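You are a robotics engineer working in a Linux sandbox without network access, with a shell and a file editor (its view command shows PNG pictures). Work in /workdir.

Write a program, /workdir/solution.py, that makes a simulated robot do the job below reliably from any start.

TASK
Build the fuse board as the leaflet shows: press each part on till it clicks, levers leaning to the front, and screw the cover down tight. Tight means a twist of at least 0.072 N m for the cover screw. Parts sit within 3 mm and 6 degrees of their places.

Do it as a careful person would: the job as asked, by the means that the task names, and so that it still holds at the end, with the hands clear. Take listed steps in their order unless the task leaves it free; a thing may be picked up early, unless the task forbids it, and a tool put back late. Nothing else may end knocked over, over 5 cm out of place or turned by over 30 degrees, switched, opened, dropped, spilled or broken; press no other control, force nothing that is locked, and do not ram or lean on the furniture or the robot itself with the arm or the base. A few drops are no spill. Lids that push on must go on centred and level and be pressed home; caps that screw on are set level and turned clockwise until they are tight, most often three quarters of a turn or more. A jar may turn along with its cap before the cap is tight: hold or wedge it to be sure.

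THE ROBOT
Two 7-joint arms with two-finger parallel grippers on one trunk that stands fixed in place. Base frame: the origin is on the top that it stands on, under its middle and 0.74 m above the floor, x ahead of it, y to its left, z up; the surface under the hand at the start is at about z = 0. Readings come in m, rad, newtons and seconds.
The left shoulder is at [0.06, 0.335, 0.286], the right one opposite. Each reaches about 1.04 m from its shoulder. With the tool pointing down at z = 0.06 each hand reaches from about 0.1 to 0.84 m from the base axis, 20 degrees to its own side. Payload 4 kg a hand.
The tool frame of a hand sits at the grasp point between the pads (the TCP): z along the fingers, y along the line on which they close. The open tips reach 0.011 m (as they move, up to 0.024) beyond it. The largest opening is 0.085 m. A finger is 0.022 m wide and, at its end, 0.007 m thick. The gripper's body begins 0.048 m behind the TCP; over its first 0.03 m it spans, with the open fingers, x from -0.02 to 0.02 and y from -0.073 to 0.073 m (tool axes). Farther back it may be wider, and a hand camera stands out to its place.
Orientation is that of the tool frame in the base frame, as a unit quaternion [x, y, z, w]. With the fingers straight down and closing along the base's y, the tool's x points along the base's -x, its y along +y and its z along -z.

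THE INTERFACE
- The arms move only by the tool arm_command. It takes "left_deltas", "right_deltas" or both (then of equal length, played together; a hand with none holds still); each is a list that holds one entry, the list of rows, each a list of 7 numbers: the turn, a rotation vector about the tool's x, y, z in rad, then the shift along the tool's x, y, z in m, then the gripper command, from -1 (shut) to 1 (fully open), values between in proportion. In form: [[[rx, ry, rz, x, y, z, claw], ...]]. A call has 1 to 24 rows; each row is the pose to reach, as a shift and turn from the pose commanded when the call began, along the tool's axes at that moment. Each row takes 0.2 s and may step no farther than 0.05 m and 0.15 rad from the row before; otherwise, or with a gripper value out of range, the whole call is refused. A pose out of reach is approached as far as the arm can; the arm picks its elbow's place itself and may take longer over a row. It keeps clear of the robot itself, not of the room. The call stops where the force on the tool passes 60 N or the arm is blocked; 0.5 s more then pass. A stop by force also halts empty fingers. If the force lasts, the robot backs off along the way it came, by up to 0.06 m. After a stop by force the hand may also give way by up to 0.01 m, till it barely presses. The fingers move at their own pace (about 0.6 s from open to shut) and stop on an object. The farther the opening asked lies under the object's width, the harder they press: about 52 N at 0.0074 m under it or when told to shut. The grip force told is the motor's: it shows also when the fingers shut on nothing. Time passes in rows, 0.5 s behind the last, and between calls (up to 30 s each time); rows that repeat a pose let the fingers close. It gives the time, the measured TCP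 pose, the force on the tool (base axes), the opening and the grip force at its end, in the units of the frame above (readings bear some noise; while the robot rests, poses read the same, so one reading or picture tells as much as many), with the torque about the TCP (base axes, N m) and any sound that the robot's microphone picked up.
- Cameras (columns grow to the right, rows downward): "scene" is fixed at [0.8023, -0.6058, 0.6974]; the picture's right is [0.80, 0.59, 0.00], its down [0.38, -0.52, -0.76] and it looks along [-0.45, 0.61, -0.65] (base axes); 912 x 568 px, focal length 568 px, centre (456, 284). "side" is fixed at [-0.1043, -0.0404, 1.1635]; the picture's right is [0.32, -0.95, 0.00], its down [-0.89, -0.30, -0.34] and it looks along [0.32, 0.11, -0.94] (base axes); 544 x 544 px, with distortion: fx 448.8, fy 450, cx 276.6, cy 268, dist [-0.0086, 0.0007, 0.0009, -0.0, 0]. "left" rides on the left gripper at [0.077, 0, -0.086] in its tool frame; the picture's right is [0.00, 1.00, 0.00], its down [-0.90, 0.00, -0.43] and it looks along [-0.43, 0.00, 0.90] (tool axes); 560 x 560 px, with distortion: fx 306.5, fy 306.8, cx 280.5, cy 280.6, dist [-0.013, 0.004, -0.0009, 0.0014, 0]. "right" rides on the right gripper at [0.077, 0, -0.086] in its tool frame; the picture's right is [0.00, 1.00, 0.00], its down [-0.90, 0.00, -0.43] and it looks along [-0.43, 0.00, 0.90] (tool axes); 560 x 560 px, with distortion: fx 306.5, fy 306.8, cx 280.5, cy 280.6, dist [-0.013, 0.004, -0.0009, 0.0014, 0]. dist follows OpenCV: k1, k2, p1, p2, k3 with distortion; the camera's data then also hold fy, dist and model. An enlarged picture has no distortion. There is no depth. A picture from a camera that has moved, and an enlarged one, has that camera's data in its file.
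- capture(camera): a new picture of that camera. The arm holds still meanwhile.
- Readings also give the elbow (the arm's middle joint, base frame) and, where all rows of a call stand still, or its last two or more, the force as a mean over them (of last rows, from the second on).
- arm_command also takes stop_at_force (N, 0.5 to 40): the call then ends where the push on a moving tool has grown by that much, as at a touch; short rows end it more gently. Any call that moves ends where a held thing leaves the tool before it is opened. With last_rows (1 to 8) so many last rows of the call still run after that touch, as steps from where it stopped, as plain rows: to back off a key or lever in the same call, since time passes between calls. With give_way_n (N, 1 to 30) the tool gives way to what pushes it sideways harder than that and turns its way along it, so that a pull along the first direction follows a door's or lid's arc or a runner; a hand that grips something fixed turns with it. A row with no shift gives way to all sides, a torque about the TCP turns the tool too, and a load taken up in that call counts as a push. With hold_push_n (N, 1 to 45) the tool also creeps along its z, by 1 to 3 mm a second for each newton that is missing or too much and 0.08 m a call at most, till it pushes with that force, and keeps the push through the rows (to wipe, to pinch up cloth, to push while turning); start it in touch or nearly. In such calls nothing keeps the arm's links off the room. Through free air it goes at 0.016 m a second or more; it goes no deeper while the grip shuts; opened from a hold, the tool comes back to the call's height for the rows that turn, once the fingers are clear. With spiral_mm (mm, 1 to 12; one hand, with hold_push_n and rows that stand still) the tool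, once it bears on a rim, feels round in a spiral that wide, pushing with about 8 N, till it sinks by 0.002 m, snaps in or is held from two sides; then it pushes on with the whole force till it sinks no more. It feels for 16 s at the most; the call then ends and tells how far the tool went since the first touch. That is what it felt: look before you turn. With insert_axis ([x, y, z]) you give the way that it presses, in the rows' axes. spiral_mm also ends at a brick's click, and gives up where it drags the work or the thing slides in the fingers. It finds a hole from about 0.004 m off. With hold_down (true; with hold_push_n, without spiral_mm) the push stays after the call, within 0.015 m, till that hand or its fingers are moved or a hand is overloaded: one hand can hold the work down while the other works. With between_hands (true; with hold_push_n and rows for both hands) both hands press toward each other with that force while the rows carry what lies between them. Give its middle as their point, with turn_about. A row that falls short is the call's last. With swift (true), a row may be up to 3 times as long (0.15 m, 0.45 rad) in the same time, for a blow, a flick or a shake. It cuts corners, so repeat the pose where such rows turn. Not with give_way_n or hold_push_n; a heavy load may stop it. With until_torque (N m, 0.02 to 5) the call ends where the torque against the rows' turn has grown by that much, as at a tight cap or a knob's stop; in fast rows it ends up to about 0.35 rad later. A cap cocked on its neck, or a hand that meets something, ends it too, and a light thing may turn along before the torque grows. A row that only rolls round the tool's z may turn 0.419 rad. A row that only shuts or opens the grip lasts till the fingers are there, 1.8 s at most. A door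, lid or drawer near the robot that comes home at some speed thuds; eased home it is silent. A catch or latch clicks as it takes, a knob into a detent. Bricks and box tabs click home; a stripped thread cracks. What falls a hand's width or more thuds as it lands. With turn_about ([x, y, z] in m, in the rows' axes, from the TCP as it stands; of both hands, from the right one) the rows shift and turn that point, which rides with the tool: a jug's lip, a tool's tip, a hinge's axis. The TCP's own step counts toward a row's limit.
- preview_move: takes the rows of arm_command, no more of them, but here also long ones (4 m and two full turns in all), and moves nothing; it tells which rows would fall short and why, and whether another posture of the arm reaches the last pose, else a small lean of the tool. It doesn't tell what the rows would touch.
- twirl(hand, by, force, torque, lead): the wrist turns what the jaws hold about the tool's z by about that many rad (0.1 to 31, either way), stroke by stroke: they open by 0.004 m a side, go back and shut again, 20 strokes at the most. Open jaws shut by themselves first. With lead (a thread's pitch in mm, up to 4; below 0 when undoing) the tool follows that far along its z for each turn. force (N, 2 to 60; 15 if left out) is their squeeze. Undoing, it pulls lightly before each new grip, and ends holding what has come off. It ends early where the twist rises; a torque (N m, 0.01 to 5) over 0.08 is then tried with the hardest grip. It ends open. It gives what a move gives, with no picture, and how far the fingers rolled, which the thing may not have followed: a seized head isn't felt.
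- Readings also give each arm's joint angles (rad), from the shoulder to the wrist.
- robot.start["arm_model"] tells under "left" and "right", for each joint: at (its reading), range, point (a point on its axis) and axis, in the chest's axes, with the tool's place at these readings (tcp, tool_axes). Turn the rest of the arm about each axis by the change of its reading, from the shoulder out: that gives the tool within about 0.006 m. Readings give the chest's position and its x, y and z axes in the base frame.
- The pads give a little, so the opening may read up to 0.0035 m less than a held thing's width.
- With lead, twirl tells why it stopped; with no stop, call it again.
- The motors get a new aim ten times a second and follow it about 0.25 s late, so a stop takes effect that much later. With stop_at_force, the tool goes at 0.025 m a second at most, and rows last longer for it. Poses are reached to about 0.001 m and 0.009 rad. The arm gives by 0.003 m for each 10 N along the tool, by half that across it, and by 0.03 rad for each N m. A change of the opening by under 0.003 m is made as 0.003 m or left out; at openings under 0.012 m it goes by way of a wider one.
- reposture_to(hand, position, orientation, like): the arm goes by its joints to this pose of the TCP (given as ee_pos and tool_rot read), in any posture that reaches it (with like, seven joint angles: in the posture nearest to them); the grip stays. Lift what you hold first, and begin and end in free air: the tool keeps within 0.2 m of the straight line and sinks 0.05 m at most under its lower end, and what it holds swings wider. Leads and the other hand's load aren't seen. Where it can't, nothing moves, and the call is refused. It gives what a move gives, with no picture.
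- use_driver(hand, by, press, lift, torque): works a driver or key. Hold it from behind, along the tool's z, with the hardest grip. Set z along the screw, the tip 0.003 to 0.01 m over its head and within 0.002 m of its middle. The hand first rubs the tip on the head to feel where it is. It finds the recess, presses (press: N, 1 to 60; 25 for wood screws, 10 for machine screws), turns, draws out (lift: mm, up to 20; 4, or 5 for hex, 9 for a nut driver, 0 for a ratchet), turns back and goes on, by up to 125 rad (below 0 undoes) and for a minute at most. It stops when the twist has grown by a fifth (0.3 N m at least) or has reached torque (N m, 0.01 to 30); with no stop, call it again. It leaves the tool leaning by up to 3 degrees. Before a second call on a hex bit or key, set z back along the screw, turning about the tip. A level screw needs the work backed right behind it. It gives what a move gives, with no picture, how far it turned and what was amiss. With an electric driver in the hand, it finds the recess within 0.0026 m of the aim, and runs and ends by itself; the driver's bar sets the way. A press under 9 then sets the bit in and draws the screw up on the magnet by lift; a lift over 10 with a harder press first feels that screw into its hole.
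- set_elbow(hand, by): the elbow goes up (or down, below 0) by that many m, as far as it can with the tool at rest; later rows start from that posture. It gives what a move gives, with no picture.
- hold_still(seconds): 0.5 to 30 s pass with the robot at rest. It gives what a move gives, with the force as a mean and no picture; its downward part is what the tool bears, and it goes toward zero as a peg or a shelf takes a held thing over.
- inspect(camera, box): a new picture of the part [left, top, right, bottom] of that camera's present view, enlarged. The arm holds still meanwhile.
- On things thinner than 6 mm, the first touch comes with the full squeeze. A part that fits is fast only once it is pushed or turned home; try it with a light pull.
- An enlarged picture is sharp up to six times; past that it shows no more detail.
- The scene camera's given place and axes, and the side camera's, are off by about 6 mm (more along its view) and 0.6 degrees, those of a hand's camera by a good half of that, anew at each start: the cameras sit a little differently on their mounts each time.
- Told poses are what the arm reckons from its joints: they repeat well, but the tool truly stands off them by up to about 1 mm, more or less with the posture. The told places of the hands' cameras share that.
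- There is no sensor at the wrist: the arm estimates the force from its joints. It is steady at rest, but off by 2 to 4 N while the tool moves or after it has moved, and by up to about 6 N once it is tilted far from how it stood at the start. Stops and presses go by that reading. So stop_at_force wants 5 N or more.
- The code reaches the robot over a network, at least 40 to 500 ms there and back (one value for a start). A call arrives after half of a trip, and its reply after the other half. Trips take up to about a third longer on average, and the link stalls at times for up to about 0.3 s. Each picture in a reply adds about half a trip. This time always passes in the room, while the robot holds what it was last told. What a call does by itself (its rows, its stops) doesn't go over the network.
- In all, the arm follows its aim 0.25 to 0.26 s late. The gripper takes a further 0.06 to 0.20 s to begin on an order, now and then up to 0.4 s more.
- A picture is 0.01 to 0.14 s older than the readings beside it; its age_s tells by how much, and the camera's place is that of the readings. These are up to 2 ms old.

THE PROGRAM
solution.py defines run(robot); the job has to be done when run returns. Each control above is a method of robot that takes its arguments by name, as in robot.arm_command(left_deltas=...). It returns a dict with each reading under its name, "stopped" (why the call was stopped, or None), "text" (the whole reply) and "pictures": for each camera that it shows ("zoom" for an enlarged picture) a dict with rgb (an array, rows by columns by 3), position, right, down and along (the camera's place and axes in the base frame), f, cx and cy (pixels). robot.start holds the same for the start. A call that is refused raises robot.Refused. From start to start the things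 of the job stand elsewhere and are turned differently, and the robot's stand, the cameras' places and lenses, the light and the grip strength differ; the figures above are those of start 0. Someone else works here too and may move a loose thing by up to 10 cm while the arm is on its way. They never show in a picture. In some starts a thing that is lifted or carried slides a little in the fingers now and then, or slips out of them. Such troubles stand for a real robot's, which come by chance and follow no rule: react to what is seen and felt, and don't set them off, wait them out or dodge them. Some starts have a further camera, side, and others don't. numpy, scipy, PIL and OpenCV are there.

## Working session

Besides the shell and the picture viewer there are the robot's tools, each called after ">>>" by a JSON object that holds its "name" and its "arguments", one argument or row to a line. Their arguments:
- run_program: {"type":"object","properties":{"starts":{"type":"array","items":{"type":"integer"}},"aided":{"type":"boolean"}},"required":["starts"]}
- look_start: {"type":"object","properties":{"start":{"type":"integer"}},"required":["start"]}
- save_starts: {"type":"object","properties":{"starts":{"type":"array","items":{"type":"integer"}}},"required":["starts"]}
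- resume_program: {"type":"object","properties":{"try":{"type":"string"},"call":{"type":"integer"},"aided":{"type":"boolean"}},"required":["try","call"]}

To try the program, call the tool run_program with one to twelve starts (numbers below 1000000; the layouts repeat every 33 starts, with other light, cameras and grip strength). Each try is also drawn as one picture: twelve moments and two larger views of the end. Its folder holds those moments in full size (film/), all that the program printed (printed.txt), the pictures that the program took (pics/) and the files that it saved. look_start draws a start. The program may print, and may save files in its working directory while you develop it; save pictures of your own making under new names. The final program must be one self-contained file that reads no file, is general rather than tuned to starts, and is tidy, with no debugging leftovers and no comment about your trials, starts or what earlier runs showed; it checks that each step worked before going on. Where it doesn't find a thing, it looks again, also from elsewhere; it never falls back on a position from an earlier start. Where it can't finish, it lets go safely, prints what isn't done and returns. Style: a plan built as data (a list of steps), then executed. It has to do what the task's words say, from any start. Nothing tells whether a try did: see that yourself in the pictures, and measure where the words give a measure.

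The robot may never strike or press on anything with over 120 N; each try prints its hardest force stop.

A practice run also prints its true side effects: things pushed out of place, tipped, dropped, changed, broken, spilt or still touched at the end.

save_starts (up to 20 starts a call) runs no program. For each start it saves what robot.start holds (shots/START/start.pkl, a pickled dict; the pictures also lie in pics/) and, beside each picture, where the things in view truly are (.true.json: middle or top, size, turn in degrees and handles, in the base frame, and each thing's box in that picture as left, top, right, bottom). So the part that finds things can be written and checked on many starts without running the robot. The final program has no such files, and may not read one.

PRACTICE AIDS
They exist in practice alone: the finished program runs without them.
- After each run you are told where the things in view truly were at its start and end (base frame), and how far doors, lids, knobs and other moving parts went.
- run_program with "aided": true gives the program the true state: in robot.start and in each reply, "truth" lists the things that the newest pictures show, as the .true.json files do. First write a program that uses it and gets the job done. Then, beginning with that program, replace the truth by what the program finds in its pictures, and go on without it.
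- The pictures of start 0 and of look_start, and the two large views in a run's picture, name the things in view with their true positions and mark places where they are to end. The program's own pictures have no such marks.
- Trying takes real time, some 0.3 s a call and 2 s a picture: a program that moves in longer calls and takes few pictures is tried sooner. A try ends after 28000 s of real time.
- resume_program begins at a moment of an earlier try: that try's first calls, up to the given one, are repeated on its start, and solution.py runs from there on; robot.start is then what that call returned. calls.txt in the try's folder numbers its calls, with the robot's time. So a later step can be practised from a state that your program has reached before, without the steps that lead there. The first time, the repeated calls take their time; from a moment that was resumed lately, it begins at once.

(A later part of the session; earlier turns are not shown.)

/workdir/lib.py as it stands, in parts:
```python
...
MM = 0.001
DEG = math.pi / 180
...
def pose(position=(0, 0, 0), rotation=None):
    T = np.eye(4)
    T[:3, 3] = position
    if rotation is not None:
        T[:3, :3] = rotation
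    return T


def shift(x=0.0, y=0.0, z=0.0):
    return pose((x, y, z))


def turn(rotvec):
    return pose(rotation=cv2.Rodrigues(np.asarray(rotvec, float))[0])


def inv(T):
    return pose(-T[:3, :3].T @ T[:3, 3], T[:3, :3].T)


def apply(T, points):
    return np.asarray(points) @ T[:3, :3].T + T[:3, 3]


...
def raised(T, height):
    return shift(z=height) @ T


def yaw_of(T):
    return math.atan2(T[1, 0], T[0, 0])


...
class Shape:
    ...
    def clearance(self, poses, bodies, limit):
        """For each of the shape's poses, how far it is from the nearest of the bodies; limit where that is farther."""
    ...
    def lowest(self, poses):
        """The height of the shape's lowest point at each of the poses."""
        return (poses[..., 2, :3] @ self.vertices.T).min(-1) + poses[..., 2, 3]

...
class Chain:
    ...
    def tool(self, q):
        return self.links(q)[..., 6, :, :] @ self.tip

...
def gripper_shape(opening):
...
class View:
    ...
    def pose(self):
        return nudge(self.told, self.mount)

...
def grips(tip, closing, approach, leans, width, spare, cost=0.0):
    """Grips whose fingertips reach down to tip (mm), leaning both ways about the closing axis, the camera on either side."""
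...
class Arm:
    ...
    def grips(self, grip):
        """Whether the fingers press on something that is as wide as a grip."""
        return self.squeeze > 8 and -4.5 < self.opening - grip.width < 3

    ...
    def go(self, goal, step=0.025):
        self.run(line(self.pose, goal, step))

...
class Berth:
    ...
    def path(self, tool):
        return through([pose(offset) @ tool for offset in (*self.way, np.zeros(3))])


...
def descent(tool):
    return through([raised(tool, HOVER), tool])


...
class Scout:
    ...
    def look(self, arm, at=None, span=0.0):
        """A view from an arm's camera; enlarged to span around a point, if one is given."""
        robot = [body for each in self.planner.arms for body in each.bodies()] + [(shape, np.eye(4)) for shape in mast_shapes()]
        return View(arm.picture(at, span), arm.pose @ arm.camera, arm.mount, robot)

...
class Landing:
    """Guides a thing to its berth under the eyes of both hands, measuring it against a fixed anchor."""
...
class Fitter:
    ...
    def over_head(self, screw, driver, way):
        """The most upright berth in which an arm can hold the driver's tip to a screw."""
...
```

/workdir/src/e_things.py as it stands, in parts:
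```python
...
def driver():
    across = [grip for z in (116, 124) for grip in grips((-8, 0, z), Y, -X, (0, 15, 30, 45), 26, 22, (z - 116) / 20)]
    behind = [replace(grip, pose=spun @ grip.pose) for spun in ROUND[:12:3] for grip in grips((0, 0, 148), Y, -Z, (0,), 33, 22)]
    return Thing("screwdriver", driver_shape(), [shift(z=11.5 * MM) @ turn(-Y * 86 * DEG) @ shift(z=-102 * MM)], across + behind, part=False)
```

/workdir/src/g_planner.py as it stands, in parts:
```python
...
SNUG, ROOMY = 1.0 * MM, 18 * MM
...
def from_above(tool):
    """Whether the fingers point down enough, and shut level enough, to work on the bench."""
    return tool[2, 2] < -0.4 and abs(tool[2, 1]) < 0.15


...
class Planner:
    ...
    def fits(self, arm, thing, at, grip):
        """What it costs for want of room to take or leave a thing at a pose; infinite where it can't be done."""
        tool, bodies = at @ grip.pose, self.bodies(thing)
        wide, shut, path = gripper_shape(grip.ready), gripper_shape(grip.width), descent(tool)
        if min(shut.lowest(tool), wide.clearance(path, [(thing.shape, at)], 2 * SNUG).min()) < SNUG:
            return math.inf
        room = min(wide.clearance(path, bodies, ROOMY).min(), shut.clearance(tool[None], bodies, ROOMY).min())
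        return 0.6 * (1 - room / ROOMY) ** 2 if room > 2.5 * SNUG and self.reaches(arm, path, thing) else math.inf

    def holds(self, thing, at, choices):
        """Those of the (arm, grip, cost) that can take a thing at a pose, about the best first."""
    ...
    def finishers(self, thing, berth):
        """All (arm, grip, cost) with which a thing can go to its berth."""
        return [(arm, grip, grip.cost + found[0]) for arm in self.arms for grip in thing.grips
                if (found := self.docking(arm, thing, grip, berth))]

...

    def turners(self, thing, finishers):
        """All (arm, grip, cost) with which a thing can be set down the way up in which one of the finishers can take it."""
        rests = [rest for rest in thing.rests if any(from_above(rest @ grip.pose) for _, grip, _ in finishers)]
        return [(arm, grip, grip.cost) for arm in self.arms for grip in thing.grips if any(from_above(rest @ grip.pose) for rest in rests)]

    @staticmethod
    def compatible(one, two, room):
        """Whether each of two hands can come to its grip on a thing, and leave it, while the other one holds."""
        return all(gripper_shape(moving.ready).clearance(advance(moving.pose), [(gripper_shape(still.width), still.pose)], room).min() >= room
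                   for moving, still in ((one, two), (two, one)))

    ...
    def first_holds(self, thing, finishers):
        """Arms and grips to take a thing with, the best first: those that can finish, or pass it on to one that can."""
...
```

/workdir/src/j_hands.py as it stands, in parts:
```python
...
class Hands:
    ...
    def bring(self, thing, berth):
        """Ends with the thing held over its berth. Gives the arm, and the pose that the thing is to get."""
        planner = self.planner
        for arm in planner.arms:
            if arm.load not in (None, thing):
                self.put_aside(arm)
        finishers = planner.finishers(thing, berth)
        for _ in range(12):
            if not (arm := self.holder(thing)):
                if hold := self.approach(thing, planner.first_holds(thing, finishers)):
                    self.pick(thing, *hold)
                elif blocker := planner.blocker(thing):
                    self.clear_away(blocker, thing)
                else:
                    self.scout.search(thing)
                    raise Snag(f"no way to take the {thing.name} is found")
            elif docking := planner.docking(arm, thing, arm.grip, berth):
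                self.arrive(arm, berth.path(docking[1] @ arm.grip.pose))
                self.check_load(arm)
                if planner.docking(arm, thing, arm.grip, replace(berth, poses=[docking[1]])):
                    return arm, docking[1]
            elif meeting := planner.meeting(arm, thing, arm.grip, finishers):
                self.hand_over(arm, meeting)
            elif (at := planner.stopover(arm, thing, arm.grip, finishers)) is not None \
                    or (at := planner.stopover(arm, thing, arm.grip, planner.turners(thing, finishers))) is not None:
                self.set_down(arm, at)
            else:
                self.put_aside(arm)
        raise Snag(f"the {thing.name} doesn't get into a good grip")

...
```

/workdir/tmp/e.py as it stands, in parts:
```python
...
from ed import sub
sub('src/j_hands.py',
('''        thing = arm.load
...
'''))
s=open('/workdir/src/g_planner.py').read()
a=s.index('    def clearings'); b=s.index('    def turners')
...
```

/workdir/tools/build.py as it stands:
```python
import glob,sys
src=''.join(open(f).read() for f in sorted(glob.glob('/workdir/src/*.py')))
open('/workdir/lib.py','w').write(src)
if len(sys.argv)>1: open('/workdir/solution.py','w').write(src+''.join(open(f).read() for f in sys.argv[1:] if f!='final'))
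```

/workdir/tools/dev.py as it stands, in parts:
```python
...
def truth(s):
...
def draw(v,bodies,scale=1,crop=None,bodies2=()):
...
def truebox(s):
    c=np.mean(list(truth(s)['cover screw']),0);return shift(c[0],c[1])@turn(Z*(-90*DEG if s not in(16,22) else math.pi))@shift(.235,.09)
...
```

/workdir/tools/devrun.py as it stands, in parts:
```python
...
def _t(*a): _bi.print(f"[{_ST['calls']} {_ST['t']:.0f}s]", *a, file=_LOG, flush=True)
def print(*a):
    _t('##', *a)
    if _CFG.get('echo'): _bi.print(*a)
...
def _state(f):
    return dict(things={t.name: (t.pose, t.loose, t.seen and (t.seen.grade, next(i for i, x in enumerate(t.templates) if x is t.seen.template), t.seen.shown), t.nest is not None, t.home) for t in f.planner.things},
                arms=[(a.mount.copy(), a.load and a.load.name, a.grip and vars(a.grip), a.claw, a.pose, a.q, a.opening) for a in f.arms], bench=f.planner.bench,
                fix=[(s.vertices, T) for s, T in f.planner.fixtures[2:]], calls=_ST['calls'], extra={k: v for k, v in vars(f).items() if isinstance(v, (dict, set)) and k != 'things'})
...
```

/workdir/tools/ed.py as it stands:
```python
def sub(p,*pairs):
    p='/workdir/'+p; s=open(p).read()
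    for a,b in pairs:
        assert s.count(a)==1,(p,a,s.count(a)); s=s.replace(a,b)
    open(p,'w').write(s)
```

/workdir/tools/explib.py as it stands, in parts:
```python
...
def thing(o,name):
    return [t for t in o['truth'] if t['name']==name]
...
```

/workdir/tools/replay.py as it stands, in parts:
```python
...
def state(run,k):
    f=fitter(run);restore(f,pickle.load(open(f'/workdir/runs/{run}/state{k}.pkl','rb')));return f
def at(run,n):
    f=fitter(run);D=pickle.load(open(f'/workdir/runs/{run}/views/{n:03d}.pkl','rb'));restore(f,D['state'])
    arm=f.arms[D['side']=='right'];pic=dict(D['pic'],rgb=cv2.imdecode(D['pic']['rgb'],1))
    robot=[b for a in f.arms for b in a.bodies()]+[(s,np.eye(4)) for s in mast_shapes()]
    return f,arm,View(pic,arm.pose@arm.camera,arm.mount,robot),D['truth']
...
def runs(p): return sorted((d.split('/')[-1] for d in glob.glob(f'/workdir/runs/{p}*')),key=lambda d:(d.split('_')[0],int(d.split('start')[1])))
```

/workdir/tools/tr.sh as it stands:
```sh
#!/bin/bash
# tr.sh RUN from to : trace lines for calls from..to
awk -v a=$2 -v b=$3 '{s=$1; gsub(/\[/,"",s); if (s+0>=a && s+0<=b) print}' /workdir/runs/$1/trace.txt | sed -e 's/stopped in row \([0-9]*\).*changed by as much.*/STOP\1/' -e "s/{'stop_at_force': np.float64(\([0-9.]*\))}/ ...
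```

```bash
cd /workdir; cat > tmp/b7.py <<'E'
import sys; sys.path.insert(0,'/workdir/tools')
from replay import *
f=state('035_start0',16);P=f.planner;d=f.things['screwdriver'];s=f.things['left screw']
g=d.grips[6];tool=d.pose@g.pose
for t in P.things:
    if t.pose is not None and t is not d:
        r=gripper_shape(g.ready).clearance(descent(tool),[(t.bulk or t.shape,t.pose)],.05)
        if r.min()<.05: print(t.name,r*1000,(inv(f.box.pose)@t.pose)[:3,3]*1000)
for run in runs('022')+runs('018'):
    try: f=state(run,1)
    except Exception: continue
    print(run,[(n,((inv(f.box.pose)@f.things[n].pose)[:2,3]*1000).round(),round(yaw_of(inv(f.box.pose)@f.things[n].pose@turn(Y*-90*DEG*(n=='screwdriver')))/DEG)) for n in('screwdriver','leaflet')])
f,arm,v,T=at('035_start0',12)
cv2.imwrite('tmp/o.png',draw(v,[(t.bulk or t.shape,t.pose) for t in f.planner.things if t.name in('leaflet','screwdriver','cover')],2))
E
python tmp/b7.py
```

```text
box [30.49 29.68 28.87 21.58  9.58  6.45] [0. 0. 0.]
leaflet [39.72 33.76 27.79 21.82 15.86  9.89] [-110.51  222.98    0.  ]
cover [24.13 15.06  3.07  1.66  0.27 -1.37] [ 0.16  0.37 39.61]
022_start0 [('screwdriver', array([ 89., 160.]), 179), ('leaflet', array([-114.,  223.]), -7)]
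022_start1 [('screwdriver', array([169., 182.]), 176), ('leaflet', array([ -8., 237.]), -1)]
022_start2 [('screwdriver', array([108., 153.]), 168), ('leaflet', array([117., 237.]), -2)]
022_start4 [('screwdriver', array([ 51., 144.]), 175), ('leaflet', array([ 51., 215.]), -1)]
022_start6 [('screwdriver', array([ 81., 182.]), 175), ('leaflet', array([ 48., 235.]), 1)]
022_start10 [('screwdriver', array([128., 158.]), 170), ('leaflet', array([ 15., 243.]), -1)]
022_start14 [('screwdriver', array([131., 180.]), -175), ('leaflet', array([  1., 217.]), 0)]Traceback (most recent call last):
  File "/workdir/tmp/b7.py", line 14, in <module>
    cv2.imwrite('tmp/o.png',draw(v,[(t.bulk or t.shape,t.pose) for t in f.planner.things if t.name in('leaflet','screwdriver','cover')],2))
                            ~~~~^^^^^^^^^^^^^^^^^^^^^^^^^^^^^^^^^^^^^^^^^^^^^^^^^^^^^^^^^^^^^^^^^^^^^^^^^^^^^^^^^^^^^^^^^^^^^^^^^^^^^^^^^^
  File "/workdir/tools/dev.py", line 25, in draw
    P=S.outline(apply(inv(T),v.pose[:3,3]),max(0.0005,v.grain(apply(T,S.middle))*3/scale))[0]
                      ~~~^^^
  File "/workdir/lib.py", line 41, in inv
    return pose(-T[:3, :3].T @ T[:3, 3], T[:3, :3].T)
                 ~^^^^^^^^
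TypeError: 'NoneType' object is not subscriptable
```

View /workdir/tmp/o.png

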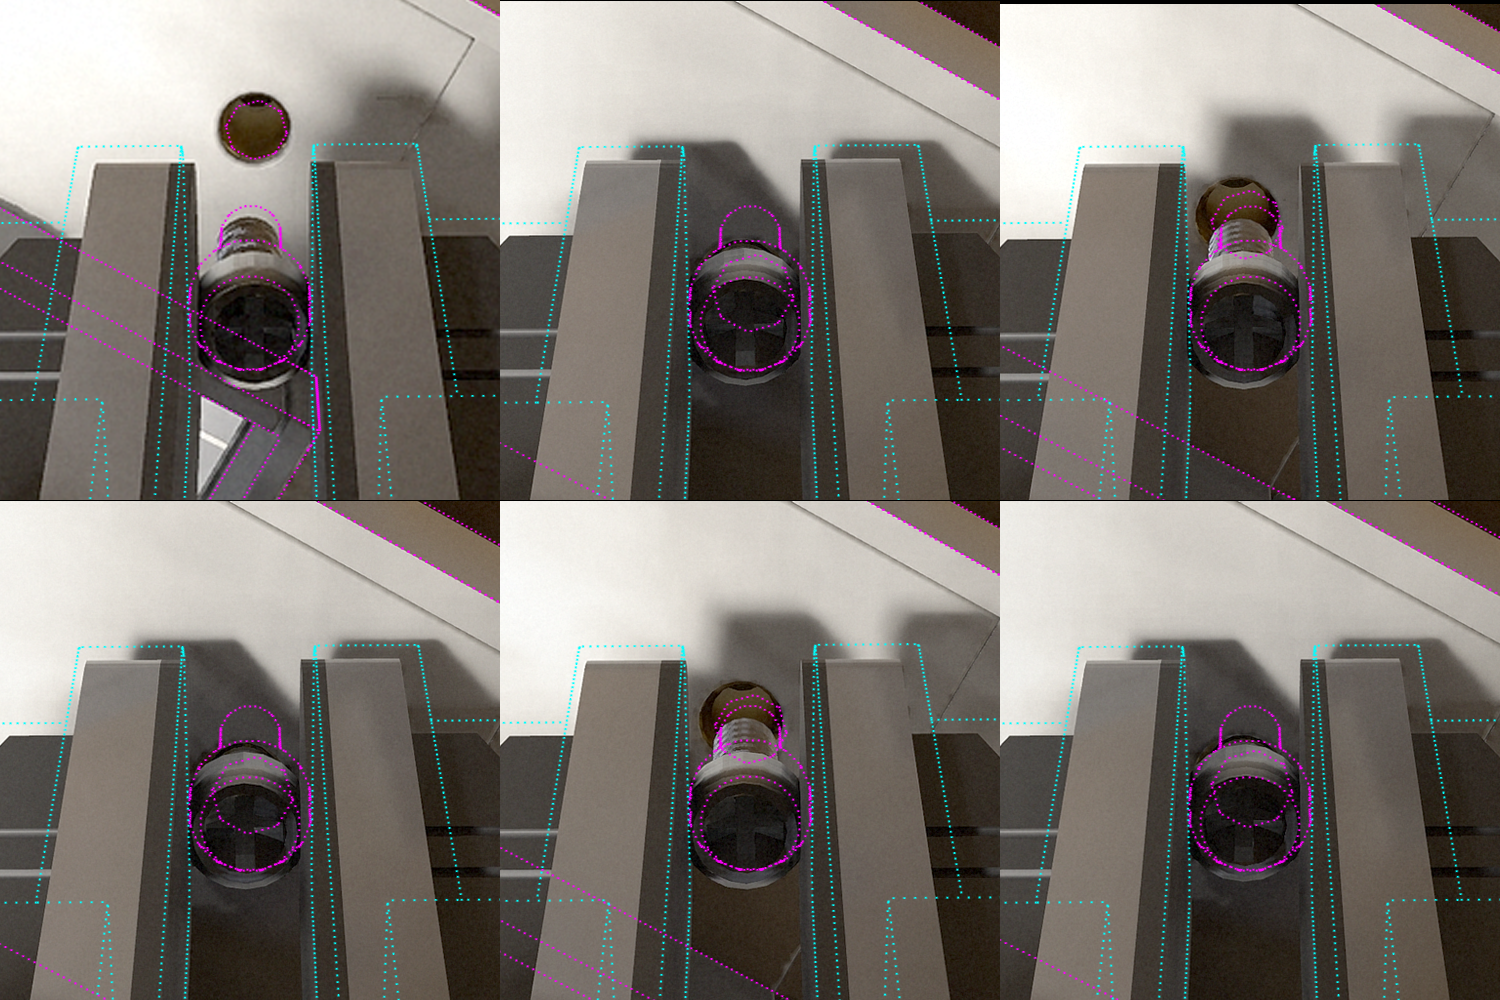

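```bash
cd /workdir; cat tmp/plantest.py tmp/pall.sh; cat > tmp/b7.py <<'E'
import sys; sys.path.insert(0,'/workdir/tools')
from replay import *
for s in range(33):
    th=truth(s)
    try: B=truebox(s)
    except Exception as e: print(s,'nobox');continue
    o=[]
    for n in ('green screwdriver','leaflet'):
        t=th.get(n)
        o.append(t and ((apply(inv(B),t['centre'])[:2]*1000).round().astype(int).tolist(),round(t.get('turn',t.get('yaw_deg',0))-yaw_of(B)/DEG)))
    print(s,(B[:2,3]*1000).round(),o,end=' | ' if s%2==0 else '\n')
print(th['green screwdriver'])
E
python tmp/b7.py
```

```text
import sys;sys.path[:0]=['/workdir/tools','/workdir/tmp']
from dev import *
GT=pickle.load(open('tmp/GT.pkl','rb'))
class Fake:
    class Refused(Exception):pass
    def __init__(s,n): s.start=pickle.load(open(f'/workdir/shots/{n}/start.pkl','rb'))
def world(s,seed=0):
    rb=Fake(s);arms=[Arm(rb,'left'),Arm(rb,'right')];G=GT[s];rng=np.random.default_rng(seed)
    T={n:module(n,c) for n,c in NAMES.items()}
    T.update({'green terminal bar':bar('gb','green'),'blue terminal bar':bar('bb','blue'),'busbar':busbar(),'fuse board cover':cover(),'green screwdriver':driver(),
      'leaflet':Thing('leaflet',leaflet_shape(),[UPRIGHT],bulk=leaflet_bulk()),'holder':Thing('holder',holder_shape(),[UPRIGHT]),'box':Thing('box',box_shape(),[UPRIGHT])})
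    for n,t in T.items(): t.pose=G[n]
    P=Planner(arms,T['box'],list(T.values()),[(m,np.eye(4)) for m in mast_shapes()])
    for n in NAMES:
        t=T[n]
        if t.pose[2,2]<.5:
            for _ in range(100):
                t.pose=shift(*truth(s)[n]['centre'][:2])@turn(Z*rng.uniform(0,7))@t.rests[1+rng.integers(2)]
                if t.shape.clearance(t.pose[None],P.bodies(t),.02)[0]>.008: break
    B=T['box'].pose
    pts=np.vstack([apply(t.pose,t.shape.vertices) for t in T.values()]+[np.zeros((1,3))]);P.bench=ConvexHull(pts[:,:2]).equations
    loc=apply(inv(B),pts)*1000
    P.fixtures+=[(Shape([block('',(-1500,1500),(loc[:,1].max()+38,loc[:,1].max()+70),(0,410)),block('',(loc[:,0].min()-170,loc[:,0].min()-400),(-1500,1500),(0,1500))]),B)]
    for a in arms: a.q=a.parked.copy();a.pose=a.chain.tool(a.q)
    return arms,T,P
def move(P,arm,goal,then):
    t=time.time();path=P.route(arm,goal,then)
    if path is None: print('  NOROUTE',end='');arm.q=P.stance(arm,np.array([goal,*then]),[])[0];arm.pose=goal;return
    pp=np.concatenate([line(a,b,.03) for a,b in itertools.pairwise([arm.pose,*path])])
    F=arm.chain.follow(arm.q,pp)
    if F is None: print(' NOFOLLOW',end='');F=[P.stance(arm,np.array([goal,*then]),[])[0]]
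    arm.q=F[-1];arm.pose=goal
    if arm.load: arm.hold(arm.load,arm.grip)
    print(f' [{len(path)}r s{arm.chain.strain(arm.q):.1f} {time.time()-t:.1f}s]',end='')
def use(P,arm):
    o=P.other(arm)
    if not o.load and gap(o.pose,o.chain.tool(o.parked))[0]>.01: print(' park',end='');move(P,o,o.chain.tool(o.parked),())
def why(P,t):
    print()
    for g in t.grips:
        tool=t.pose@g.pose
        if tool[2,2]<-.3 and abs(tool[2,1])<.15 and g.cost<4:
            w=gripper_shape(g.ready);path=descent(tool)
            if gripper_shape(g.width).lowest(tool)<.001: continue
            c={o.name:round(w.clearance(path,[(o.bulk or o.shape,o.pose)],.003).min()*1e3) for o in P.things};c['fix']=round(w.clearance(path,P.fixtures,.003).min()*1e3)
            if os.environ.get('WHY'):print('     ',desc(g),np.round(tool[:3,2],2),{k:v for k,v in c.items() if v<3},[P.reaches(a,path,t) for a in P.arms])
def desc(g):
    z=g.pose[:3,2];return f'w{g.width} c{g.cost:.1f}'
if __name__=='__main__':
  for s in map(int,sys.argv[1:]):
    arms,T,P=world(s);B=T['box'].pose;R=B[:3,:3];t00=time.time()
    steps=[('green terminal bar',(-58,66,30.5)),('blue terminal bar',(58,66,30.5))]+[(n,(SLOTS[c][0],-10,9)) for n,c in list(NAMES.items())[::-1]]+[('busbar',(-27,-52.15,51.5)),('fuse board cover',(0,0,40))]
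    print('START',s)
    for n,p in steps:
        t=T[n];t0=time.time();seat=B@pose(np.array(p)*MM)
        way=np.array([(-2,0,92),(-2,0,27),(0,0,24)] if n in NAMES else [(0,0,70),(0,0,10)])*MM@R.T
        berth=Berth([seat]+([seat@HALF_TURN] if 'terminal' in n else []),way,35*DEG)
        fin=P.finishers(t,berth);print(f' {n[:8]} fin{len(fin)} {time.time()-t0:.1f}s',end='')
        for k in range(6):
            arm=next((a for a in arms if a.load),None)
            if not arm:
                h=next(P.first_holds(t,fin),None)
                if not h: print(' NOHOLD',end='');print(getattr(P.blocker(t),'name',None),end='');break
                arm,g=h;print(f' pick {arm.side[0]} {desc(g)}',end='');use(P,arm);arm.claw=arm.opening=g.ready;path=descent(t.pose@g.pose);move(P,arm,path[0],path);arm.claw=0;arm.opening=g.width;arm.hold(t,g)
            elif d:=P.docking(arm,t,arm.grip,berth):
                use(P,arm);path=through([pose(o)@d[1]@arm.grip.pose for o in (*way,np.zeros(3))]);move(P,arm,path[0],path);arm.hold(None,None);break
            elif m:=P.meeting(arm,t,arm.grip,fin):
                o=P.other(arm);print(' MEET',np.round(m.pose[:3,3],2),end='');use(P,arm);lv=advance(m.pose@arm.grip.pose)[::-1];move(P,arm,lv[0],lv);o.claw=o.opening=m.grip.ready
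                cm=advance(m.pose@m.grip.pose);move(P,o,cm[0],cm);o.q=o.chain.follow(o.q,cm)[-1];o.pose=cm[-1];arm.claw=arm.opening=arm.grip.ready;arm.q=arm.chain.follow(arm.q,lv)[-1];arm.pose=lv[-1];arm.hold(None,None);o.claw=0;o.opening=m.grip.width;o.hold(t,m.grip)
            elif (sp:=P.stopover(arm,t,arm.grip,fin)) is not None or (sp:=P.stopover(arm,t,arm.grip,P.turners(t,fin))) is not None:
                print(' STOP',np.round(sp[:2,3],2),end='');path=descent(sp@arm.grip.pose);move(P,arm,path[0],path);arm.hold(None,None);t.pose=sp
            else: print(' DEADEND',end='');arm.hold(None,None);break
        t.pose=seat;print(f' ={time.time()-t0:.1f}s')
    print(' total %.0f'%(time.time()-t00))
(python tmp/plantest.py 0 1 2 4 6 10 13 > tmp/o1 2>&1 & python tmp/plantest.py 14 16 17 19 22 27 30 31 > tmp/o2 2>&1; wait); cat tmp/o1 tmp/o2 | sed 's/ park \[[^]]*\]//g; s/ \[[0-9]*r s[01]\.[0-9] [01]\.[0-9]s\]//g; s/ fin[0-9]* [0-9.]*s//' | grep -v "^ [a-z ]* pick . w[0-9]* c0.[0-9]\( MEET \[[^]]*\]\)\? =" | grep -v total
0 [315. 185.] [([-13, 163], 90), ([-102, 320], 90)] | 1 [315.  85.] [([67, 190], 90), ([-8, 335], 90)]
2 [316. -15.] [([9, 174], 90), ([45, 338], 90)] | 3 nobox
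4 [315. 185.] [([-51, 151], 90), ([51, 314], 90)] | 5 nobox
6 [315.  85.] [([-22, 192], 90), ([47, 334], 90)] | 7 [315.  85.] [None, ([-62, 316], 90)]
8 [315.  85.] [None, ([-1, 310], 90)] | 9 [316.  85.] [None, ([-2, 321], 90)]
10 [265. 135.] [([31, 172], 90), ([14, 342], 90)] | 11 [315. 185.] [([35, 163], 90), None]
12 [316. 185.] [([28, 152], 90), None] | 13 [265. 235.] [([15, 162], 90), ([-109, 313], 90)]
14 [315. 185.] [([31, 173], 90), ([0, 314], 90)] | 15 [315. 185.] [([-30, 162], 90), None]
16 [585. -16.] [([-39, 169], -180), ([13, 327], -180)] | 17 [265. 135.] [([26, 152], 90), ([57, 323], 90)]
18 nobox
19 [315. 185.] [([-22, 160], 90), ([0, 342], 90)]
20 nobox
21 [265. 135.] [None, ([-19, 317], 90)]
22 [585. -16.] [([-58, 166], -180), ([-1, 332], -180)] | 23 [315. 185.] [([71, 174], 90), None]
24 nobox
25 [315. 185.] [None, ([14, 321], 90)]
26 nobox
27 [316. 185.] [([-55, 176], 90), ([-31, 316], 90)]
28 nobox
29 nobox
30 [265. 235.] [([77, 162], 90), ([-56, 310], 90)] | 31 [265. 235.] [([-59, 158], 90), ([40, 340], 90)]
32 nobox
{'name': 'green screwdriver', 'centre': [0.48, -0.03, 0.015], 'size': [0.204, 0.034, 0.031], 'yaw': -96.0, 'tilt': 0, 'foot_top_z': [0.0, 0.031], 'handles': [[0.486, 0.026, 0.015]], 'box': [220, 200, 358, 231]}
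```

```bash
cd /workdir; cat > tmp/ed1.py <<'E'
import sys; sys.path.insert(0,'/workdir/tools')
from ed import sub
sub('src/e_things.py',('''    across = [grip for z in (116, 124) for grip in grips((-8, 0, z), Y, -X, (0, 15, 30, 45), 26, 22, (z - 116) / 20)]
''','''    across = [replace(grip, pose=turn(Z * roll * DEG) @ grip.pose) for roll in (0, -10, 10, -20, 20)
              for grip in grips((abs(roll) / 4 - 8, 0, 116), Y, -X, (0, 20, 40), 26, 11, abs(roll) / 25)]
'''))
sub('src/g_planner.py',('abs(tool[2, 1]) < 0.15','abs(tool[2, 1]) < 0.4'),
('if min(shut.lowest(tool), wide.clearance(','if min(shut.lowest(tool), wide.lowest(tool), wide.clearance('),
('''    def turners(self, thing, finishers):
        """All (arm, grip, cost) with which a thing can be set down the way up in which one of the finishers can take it."""
        rests = [rest for rest in thing.rests if any(from_above(rest @ grip.pose) for _, grip, _ in finishers)]
        return [(arm, grip, grip.cost) for arm in self.arms for grip in thing.grips if any(from_above(rest @ grip.pose) for rest in rests)]
''','''    def passers(self, thing, finishers):
        """All (arm, grip, cost) with which a thing can be set down for one of the finishers; failing those, handed to one."""
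        rests = [rest for rest in thing.rests if any(from_above(rest @ grip.pose) for _, grip, _ in finishers)]
        return [(arm, grip, grip.cost) for arm in self.arms for grip in thing.grips if any(from_above(rest @ grip.pose) for rest in rests)] \\
            or [(arm, grip, grip.cost) for arm in self.arms for grip in thing.grips
                if any(who is not arm and self.compatible(grip, theirs, 4 * SNUG) for who, theirs, _ in finishers)]
'''))
sub('src/j_hands.py',('planner.turners','planner.passers'))
E
python tmp/ed1.py; cat > tmp/b7.py <<'E'
import sys; sys.path.insert(0,'/workdir/tools')
from replay import *
f=state('035_start0',16);P=f.planner;d=f.things['screwdriver'];s=f.things['left screw'];L=f.things['leaflet'];B=f.box.pose
b=f.over_head(s,d,[(0,0,40),(0,0,6)]);fin=P.finishers(d,b)
t=time.time();print([(a.side,round(g.cost,2)) for a,g in itertools.islice(P.first_holds(d,fin),3)],time.time()-t)
every=[(a,g,g.cost) for a in f.arms for g in d.grips]
for yl in (212,240):
    L.pose=B@shift(0,yl*MM)
    for y in (144,150,158,166,174,182,190):
        o=[]
        for yaw in (168,180,192):
            d.pose=B@shift(0,y*MM)@turn(Z*yaw*DEG)@d.rests[0]
            h=next(P.holds(d,d.pose,every),None); o.append(h and (round(h[1].cost,2),round(h[2],2)))
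        print(yl,y,[x and tuple(map(float,x)) for x in o])
E
python tmp/b7.py
```

```text
[('right', 0.4), ('right', 0.4), ('right', 0.56)] 0.44019603729248047
212 144 [(0.96, 1.65), (0.8, 1.26), (0.8, 1.27)]
212 150 [(0.8, 1.19), (0.8, 1.21), (0.56, 1.01)]
212 158 [(0.4, 0.77), (0.4, 0.62), (0.4, 0.63)]
212 166 [(0.16, 0.76), (0.0, 0.43), (0.0, 0.43)]
212 174 [(0.0, 0.3), (0.0, 0.32), (0.16, 0.82)]
212 182 [(0.16, 0.65), (0.4, 0.8), (0.4, 0.81)]
212 190 [(0.56, 1.13), None, None]
240 144 [(0.96, 1.65), (0.8, 1.26), (0.8, 1.27)]
240 150 [(0.8, 1.19), (0.8, 1.05), (0.56, 1.01)]
240 158 [(0.4, 0.77), (0.4, 0.62), (0.4, 0.63)]
240 166 [(0.4, 0.51), (0.0, 0.43), (0.0, 0.43)]
240 174 [(0.0, 0.23), (0.0, 0.15), (0.0, 0.15)]
240 182 [(0.0, 0.05), (0.0, 0.02), (0.0, 0.02)]
240 190 [(0.0, 0.02), (0.0, 0.02), (0.0, 0.06)]
```

```bash
cd /workdir; tail -3 runs/035_start0/calls.txt | cut -c1-120; cat > tmp/x8.py <<'E'

def experiment(f, robot):
    screw, driver = f.things['left screw'], f.things["screwdriver"]
    L = Landing(f.hands, driver, f.over_head(screw, driver, [(0, 0, 40), (0, 0, 6)]), f.things["cover"], span=0.05)
    arm=L.arm
    _pk.dump(_state(f), open('state17.pkl','wb')); _t('## state17')
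    for h in (0.04,0.012):
        arm.go(raised(L.target@arm.grip.pose,h))
        for a in (arm,L.helper):
            f.scout.look(a); f.scout.look(a,(driver.pose+L.target)[:3,3]/2,0.04)
E
echo "dict(exp=1,resume=('035_start0',16))" > tmp/cfg.txt; python tools/build.py tools/devrun.py tmp/x8.py
```

```text
124 275.2 s inspect
125 279.0 s arm_command
126 279.3 s capture
```

>>> {"name": "resume_program", "arguments": {
  "try": "035_start0",
  "call": 124,
  "aided": true
}}

```text
start 0: the program ran to its end; ended at 344 s after 38 calls; force stops 0; side effects: cu driver is still touched; picture: runs/036_start0/film.png
truly, at the start (base frame, m): fuse board cover middle [0.384, 0.505, 0.025], turned 88.0 degrees; blank module middle [0.442, -0.008, 0.036], turned -65.0 degrees; green breaker middle [0.142, -0.018, 0.041], turned -115.0 degrees; yellow breaker middle [0.206, -0.271, 0.041], turned -95.0 degrees; grey breaker middle [0.24, -0.212, 0.041], turned -66.0 degrees; blue breaker middle [0.255, -0.07, 0.041], turned -110.0 degrees; purple breaker middle [0.279, -0.138, 0.041], turned -84.0 degrees; earth leakage trip middle [0.479, -0.109, 0.018], turned -103.0 degrees; surge module middle [0.431, -0.243, 0.037], turned -104.0 degrees; main isolator middle [0.451, -0.336, 0.018], turned -152.0 degrees; busbar middle [0.157, 0.599, 0.01], turned -113.0 degrees; green terminal bar middle [0.267, -0.368, 0.008], turned -2.0 degrees; blue terminal bar middle [0.016, -0.146, 0.008], turned -44.0 degrees; cover screw middle [0.225, 0.442, 0.016], turned -90.0 degrees; cover screw middle [0.225, 0.398, 0.016], turned -90.0 degrees; green screwdriver middle [0.478, 0.198, 0.015], turned -91.0 degrees
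truly, at the end (base frame, m): fuse board cover middle [0.316, 0.185, 0.065], turned -90.0 degrees; blank module middle [0.442, -0.008, 0.036], turned -65.0 degrees; green breaker middle [0.142, -0.018, 0.041], turned -115.0 degrees; yellow breaker middle [0.206, -0.271, 0.041], turned -95.0 degrees; grey breaker middle [0.24, -0.212, 0.041], turned -66.0 degrees; blue breaker middle [0.255, -0.07, 0.041], turned -110.0 degrees; purple breaker middle [0.279, -0.138, 0.041], turned -84.0 degrees; earth leakage trip middle [0.479, -0.109, 0.018], turned -103.0 degrees; surge module middle [0.431, -0.243, 0.037], turned -104.0 degrees; main isolator middle [0.451, -0.336, 0.018], turned -152.0 degrees; busbar middle [0.157, 0.599, 0.01], turned -113.0 degrees; green terminal bar middle [0.267, -0.368, 0.008], turned -2.0 degrees; blue terminal bar middle [0.016, -0.146, 0.008], turned -44.0 degrees; cover screw middle [0.315, 0.062, 0.074], turned 166.0 degrees; cover screw middle [0.315, 0.308, 0.074], turned -60.0 degrees; green screwdriver middle [0.317, 0.306, 0.191], turned -35.0 degrees
```

```bash
cd /workdir; W=150 tools/tr.sh 036_start0 0 999 | sed 's/ q \[.*//'
```

```text
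[125 280s] l mv 10 [521.2 317.3 410.6] F [-0.7 -0.7 0.4] op 16.5 g 0.0
[126 282s] l mv 6 [622.8 448.2 536.1] F [-0.9 -0.4 -0.5] op 16.5 g 0.0
[127 285s] r mv 11 [545.5 -86.2 290.5] F [0.1 -0.3 0.2] op 36.7 g 0.1
[128 288s] r mv 10 [481.8 210.4 90.8] F [-0.3 -1.6 0.6] op 36.7 g 0.0
[128 288s] approach 0.4s ('right', 26, 0.4, 11)
[129 288s] look right 0
[129 288s] find 0.2s screwdriver:0.68@[477.9 198.9 11.5]
[130 291s] r mv 1 [481.2 212.5 90.7] F [-2.1 -1.4 -2.2] op 36.7 g 0.1
[131 295s] r mv 16 saf9 [481.2 211.2 30.7] F [-0.2 -3.6 0.3] op 36.7 g 0.0
[132 296s] r mv 2 [481.2 211.2 30.6] F [-0.3 -2.9 0.8] op 26.0 g 52.1
[133 298s] r mv 5 [481.3 211. 91.6] F [-1.4 -0.9 -4.3] op 26.0 g 51.8
[134 298s] look right 1
[134 298s] in hand 0.2s screwdriver support 0.69 [-0.2 0.4 0.6] [-0.1 0.2 -0.4]
[135 302s] r mv 12 [442.9 -167.1 291.1] F [-0.1 3. -1.3] op 26.0 g 51.5
[136 305s] l mv 11 [494.4 65.6 424.7] F [1.1 1.4 -0.7] op 55.2 g 0.0
[137 307s] l mv 5 [449. -73. 382.6] F [-0.4 0.7 1.2] op 55.2 g 0.1
[138 308s] r mv 1 [443.2 -166.9 291. ] F [-0.2 3. -1.1] op 26.0 g 51.5
[139 308s] look right 2
[139 308s] in hand 0.2s screwdriver support 0.71 [-0.2 0.3 0.5] [-0.1 0.3 -0.3]
[140 308s] look left 3
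[141 310s] l mv 1 [448.9 -71.3 383.8] F [-1. -1.4 -0.1] op 55.2 g 0.1
[142 315s] l mv 20 saf9 [444.1 -118.1 321.5] F [0.5 0.8 1.4] op 55.2 g 0.0
[143 317s] l mv 2 [443.6 -118.3 322.8] F [-1. 0.2 0.6] op 33.2 g 51.8
[144 318s] r mv 2 [443.3 -166.9 290.9] F [0.8 2.8 -0.5] op 37.2 g 0.0
[145 320s] r mv 5 [445.2 -226.3 337. ] F [0.9 3.8 -3. ] op 37.2 g 0.0
[146 323s] r mv 11 [585.4 -401.4 493. ] F [-1.6 1.2 0.9] op 37.2 g 0.1
[147 325s] r mv 4 [622.6 -447.5 535.3] F [-1.6 -1.3 -0.8] op 37.2 g 0.0
[148 328s] l mv 12 [314.6 308.6 296. ] F [0.3 -1.6 1.1] op 33.2 g 51.3
[149 328s] look left 4
[149 328s] in hand 0.2s screwdriver support 0.68 [-3.5 0.5 6.1] [-0.6 1. -0.1]
[150 333s] r mv 11 [645.2 -124.1 369.6] F [2. 1.1 -1.1] op 85.1 g 0.1
[151 337s] r mv 11 [392.4 141.5 247.8] F [0.6 0.7 -0.8] op 85.1 g 0.1
[152 338s] r mv 3 [322.9 163.1 234.3] F [1.4 4.1 0.4] op 85.1 g 0.0
[152 338s] helper ('right', array([-0.2, 0.7, -0.7]))
[152 338s] ## state17
[153 339s] l mv 1 [312.5 309.2 289. ] F [-0.3 -0.3 1.8] op 33.2 g 51.8
[154 339s] look left 5
[155 339s] look left 6
[156 339s] look right 7
[157 339s] look right 8
[158 342s] l mv 2 [312.5 309.4 260.9] F [-0.2 0.7 0.3] op 33.2 g 51.5
[159 342s] look left 9
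[160 342s] look left 10
[161 342s] look right 11
[162 342s] look right 12
```

```bash
cd /workdir; wc -l src/*.py; cat tmp/cfg.txt; ls; ls runs 2>/dev/null | tail
```

```text
   206 src/a_geometry.py
   112 src/b_chain.py
   106 src/c_shapes.py
    43 src/c_shapes_robot.py
   154 src/d_vision.py
   154 src/d_vision_search.py
   106 src/e_things.py
   143 src/f_arm.py
   321 src/g_planner.py
    87 src/h_pilot.py
   209 src/i_scout.py
   194 src/j_hands.py
   182 src/k_fitter.py
    55 src/z_plan.py
  2072 total
dict(exp=1,resume=('035_start0',16))
lib.py
pics
runs
shots
solution.py
src
start0
tmp
tools
trace.txt
027_start0
028_start0
029_start0
030_start0
031_start0
032_start0
033_start0
034_start0
035_start0
036_start0
```

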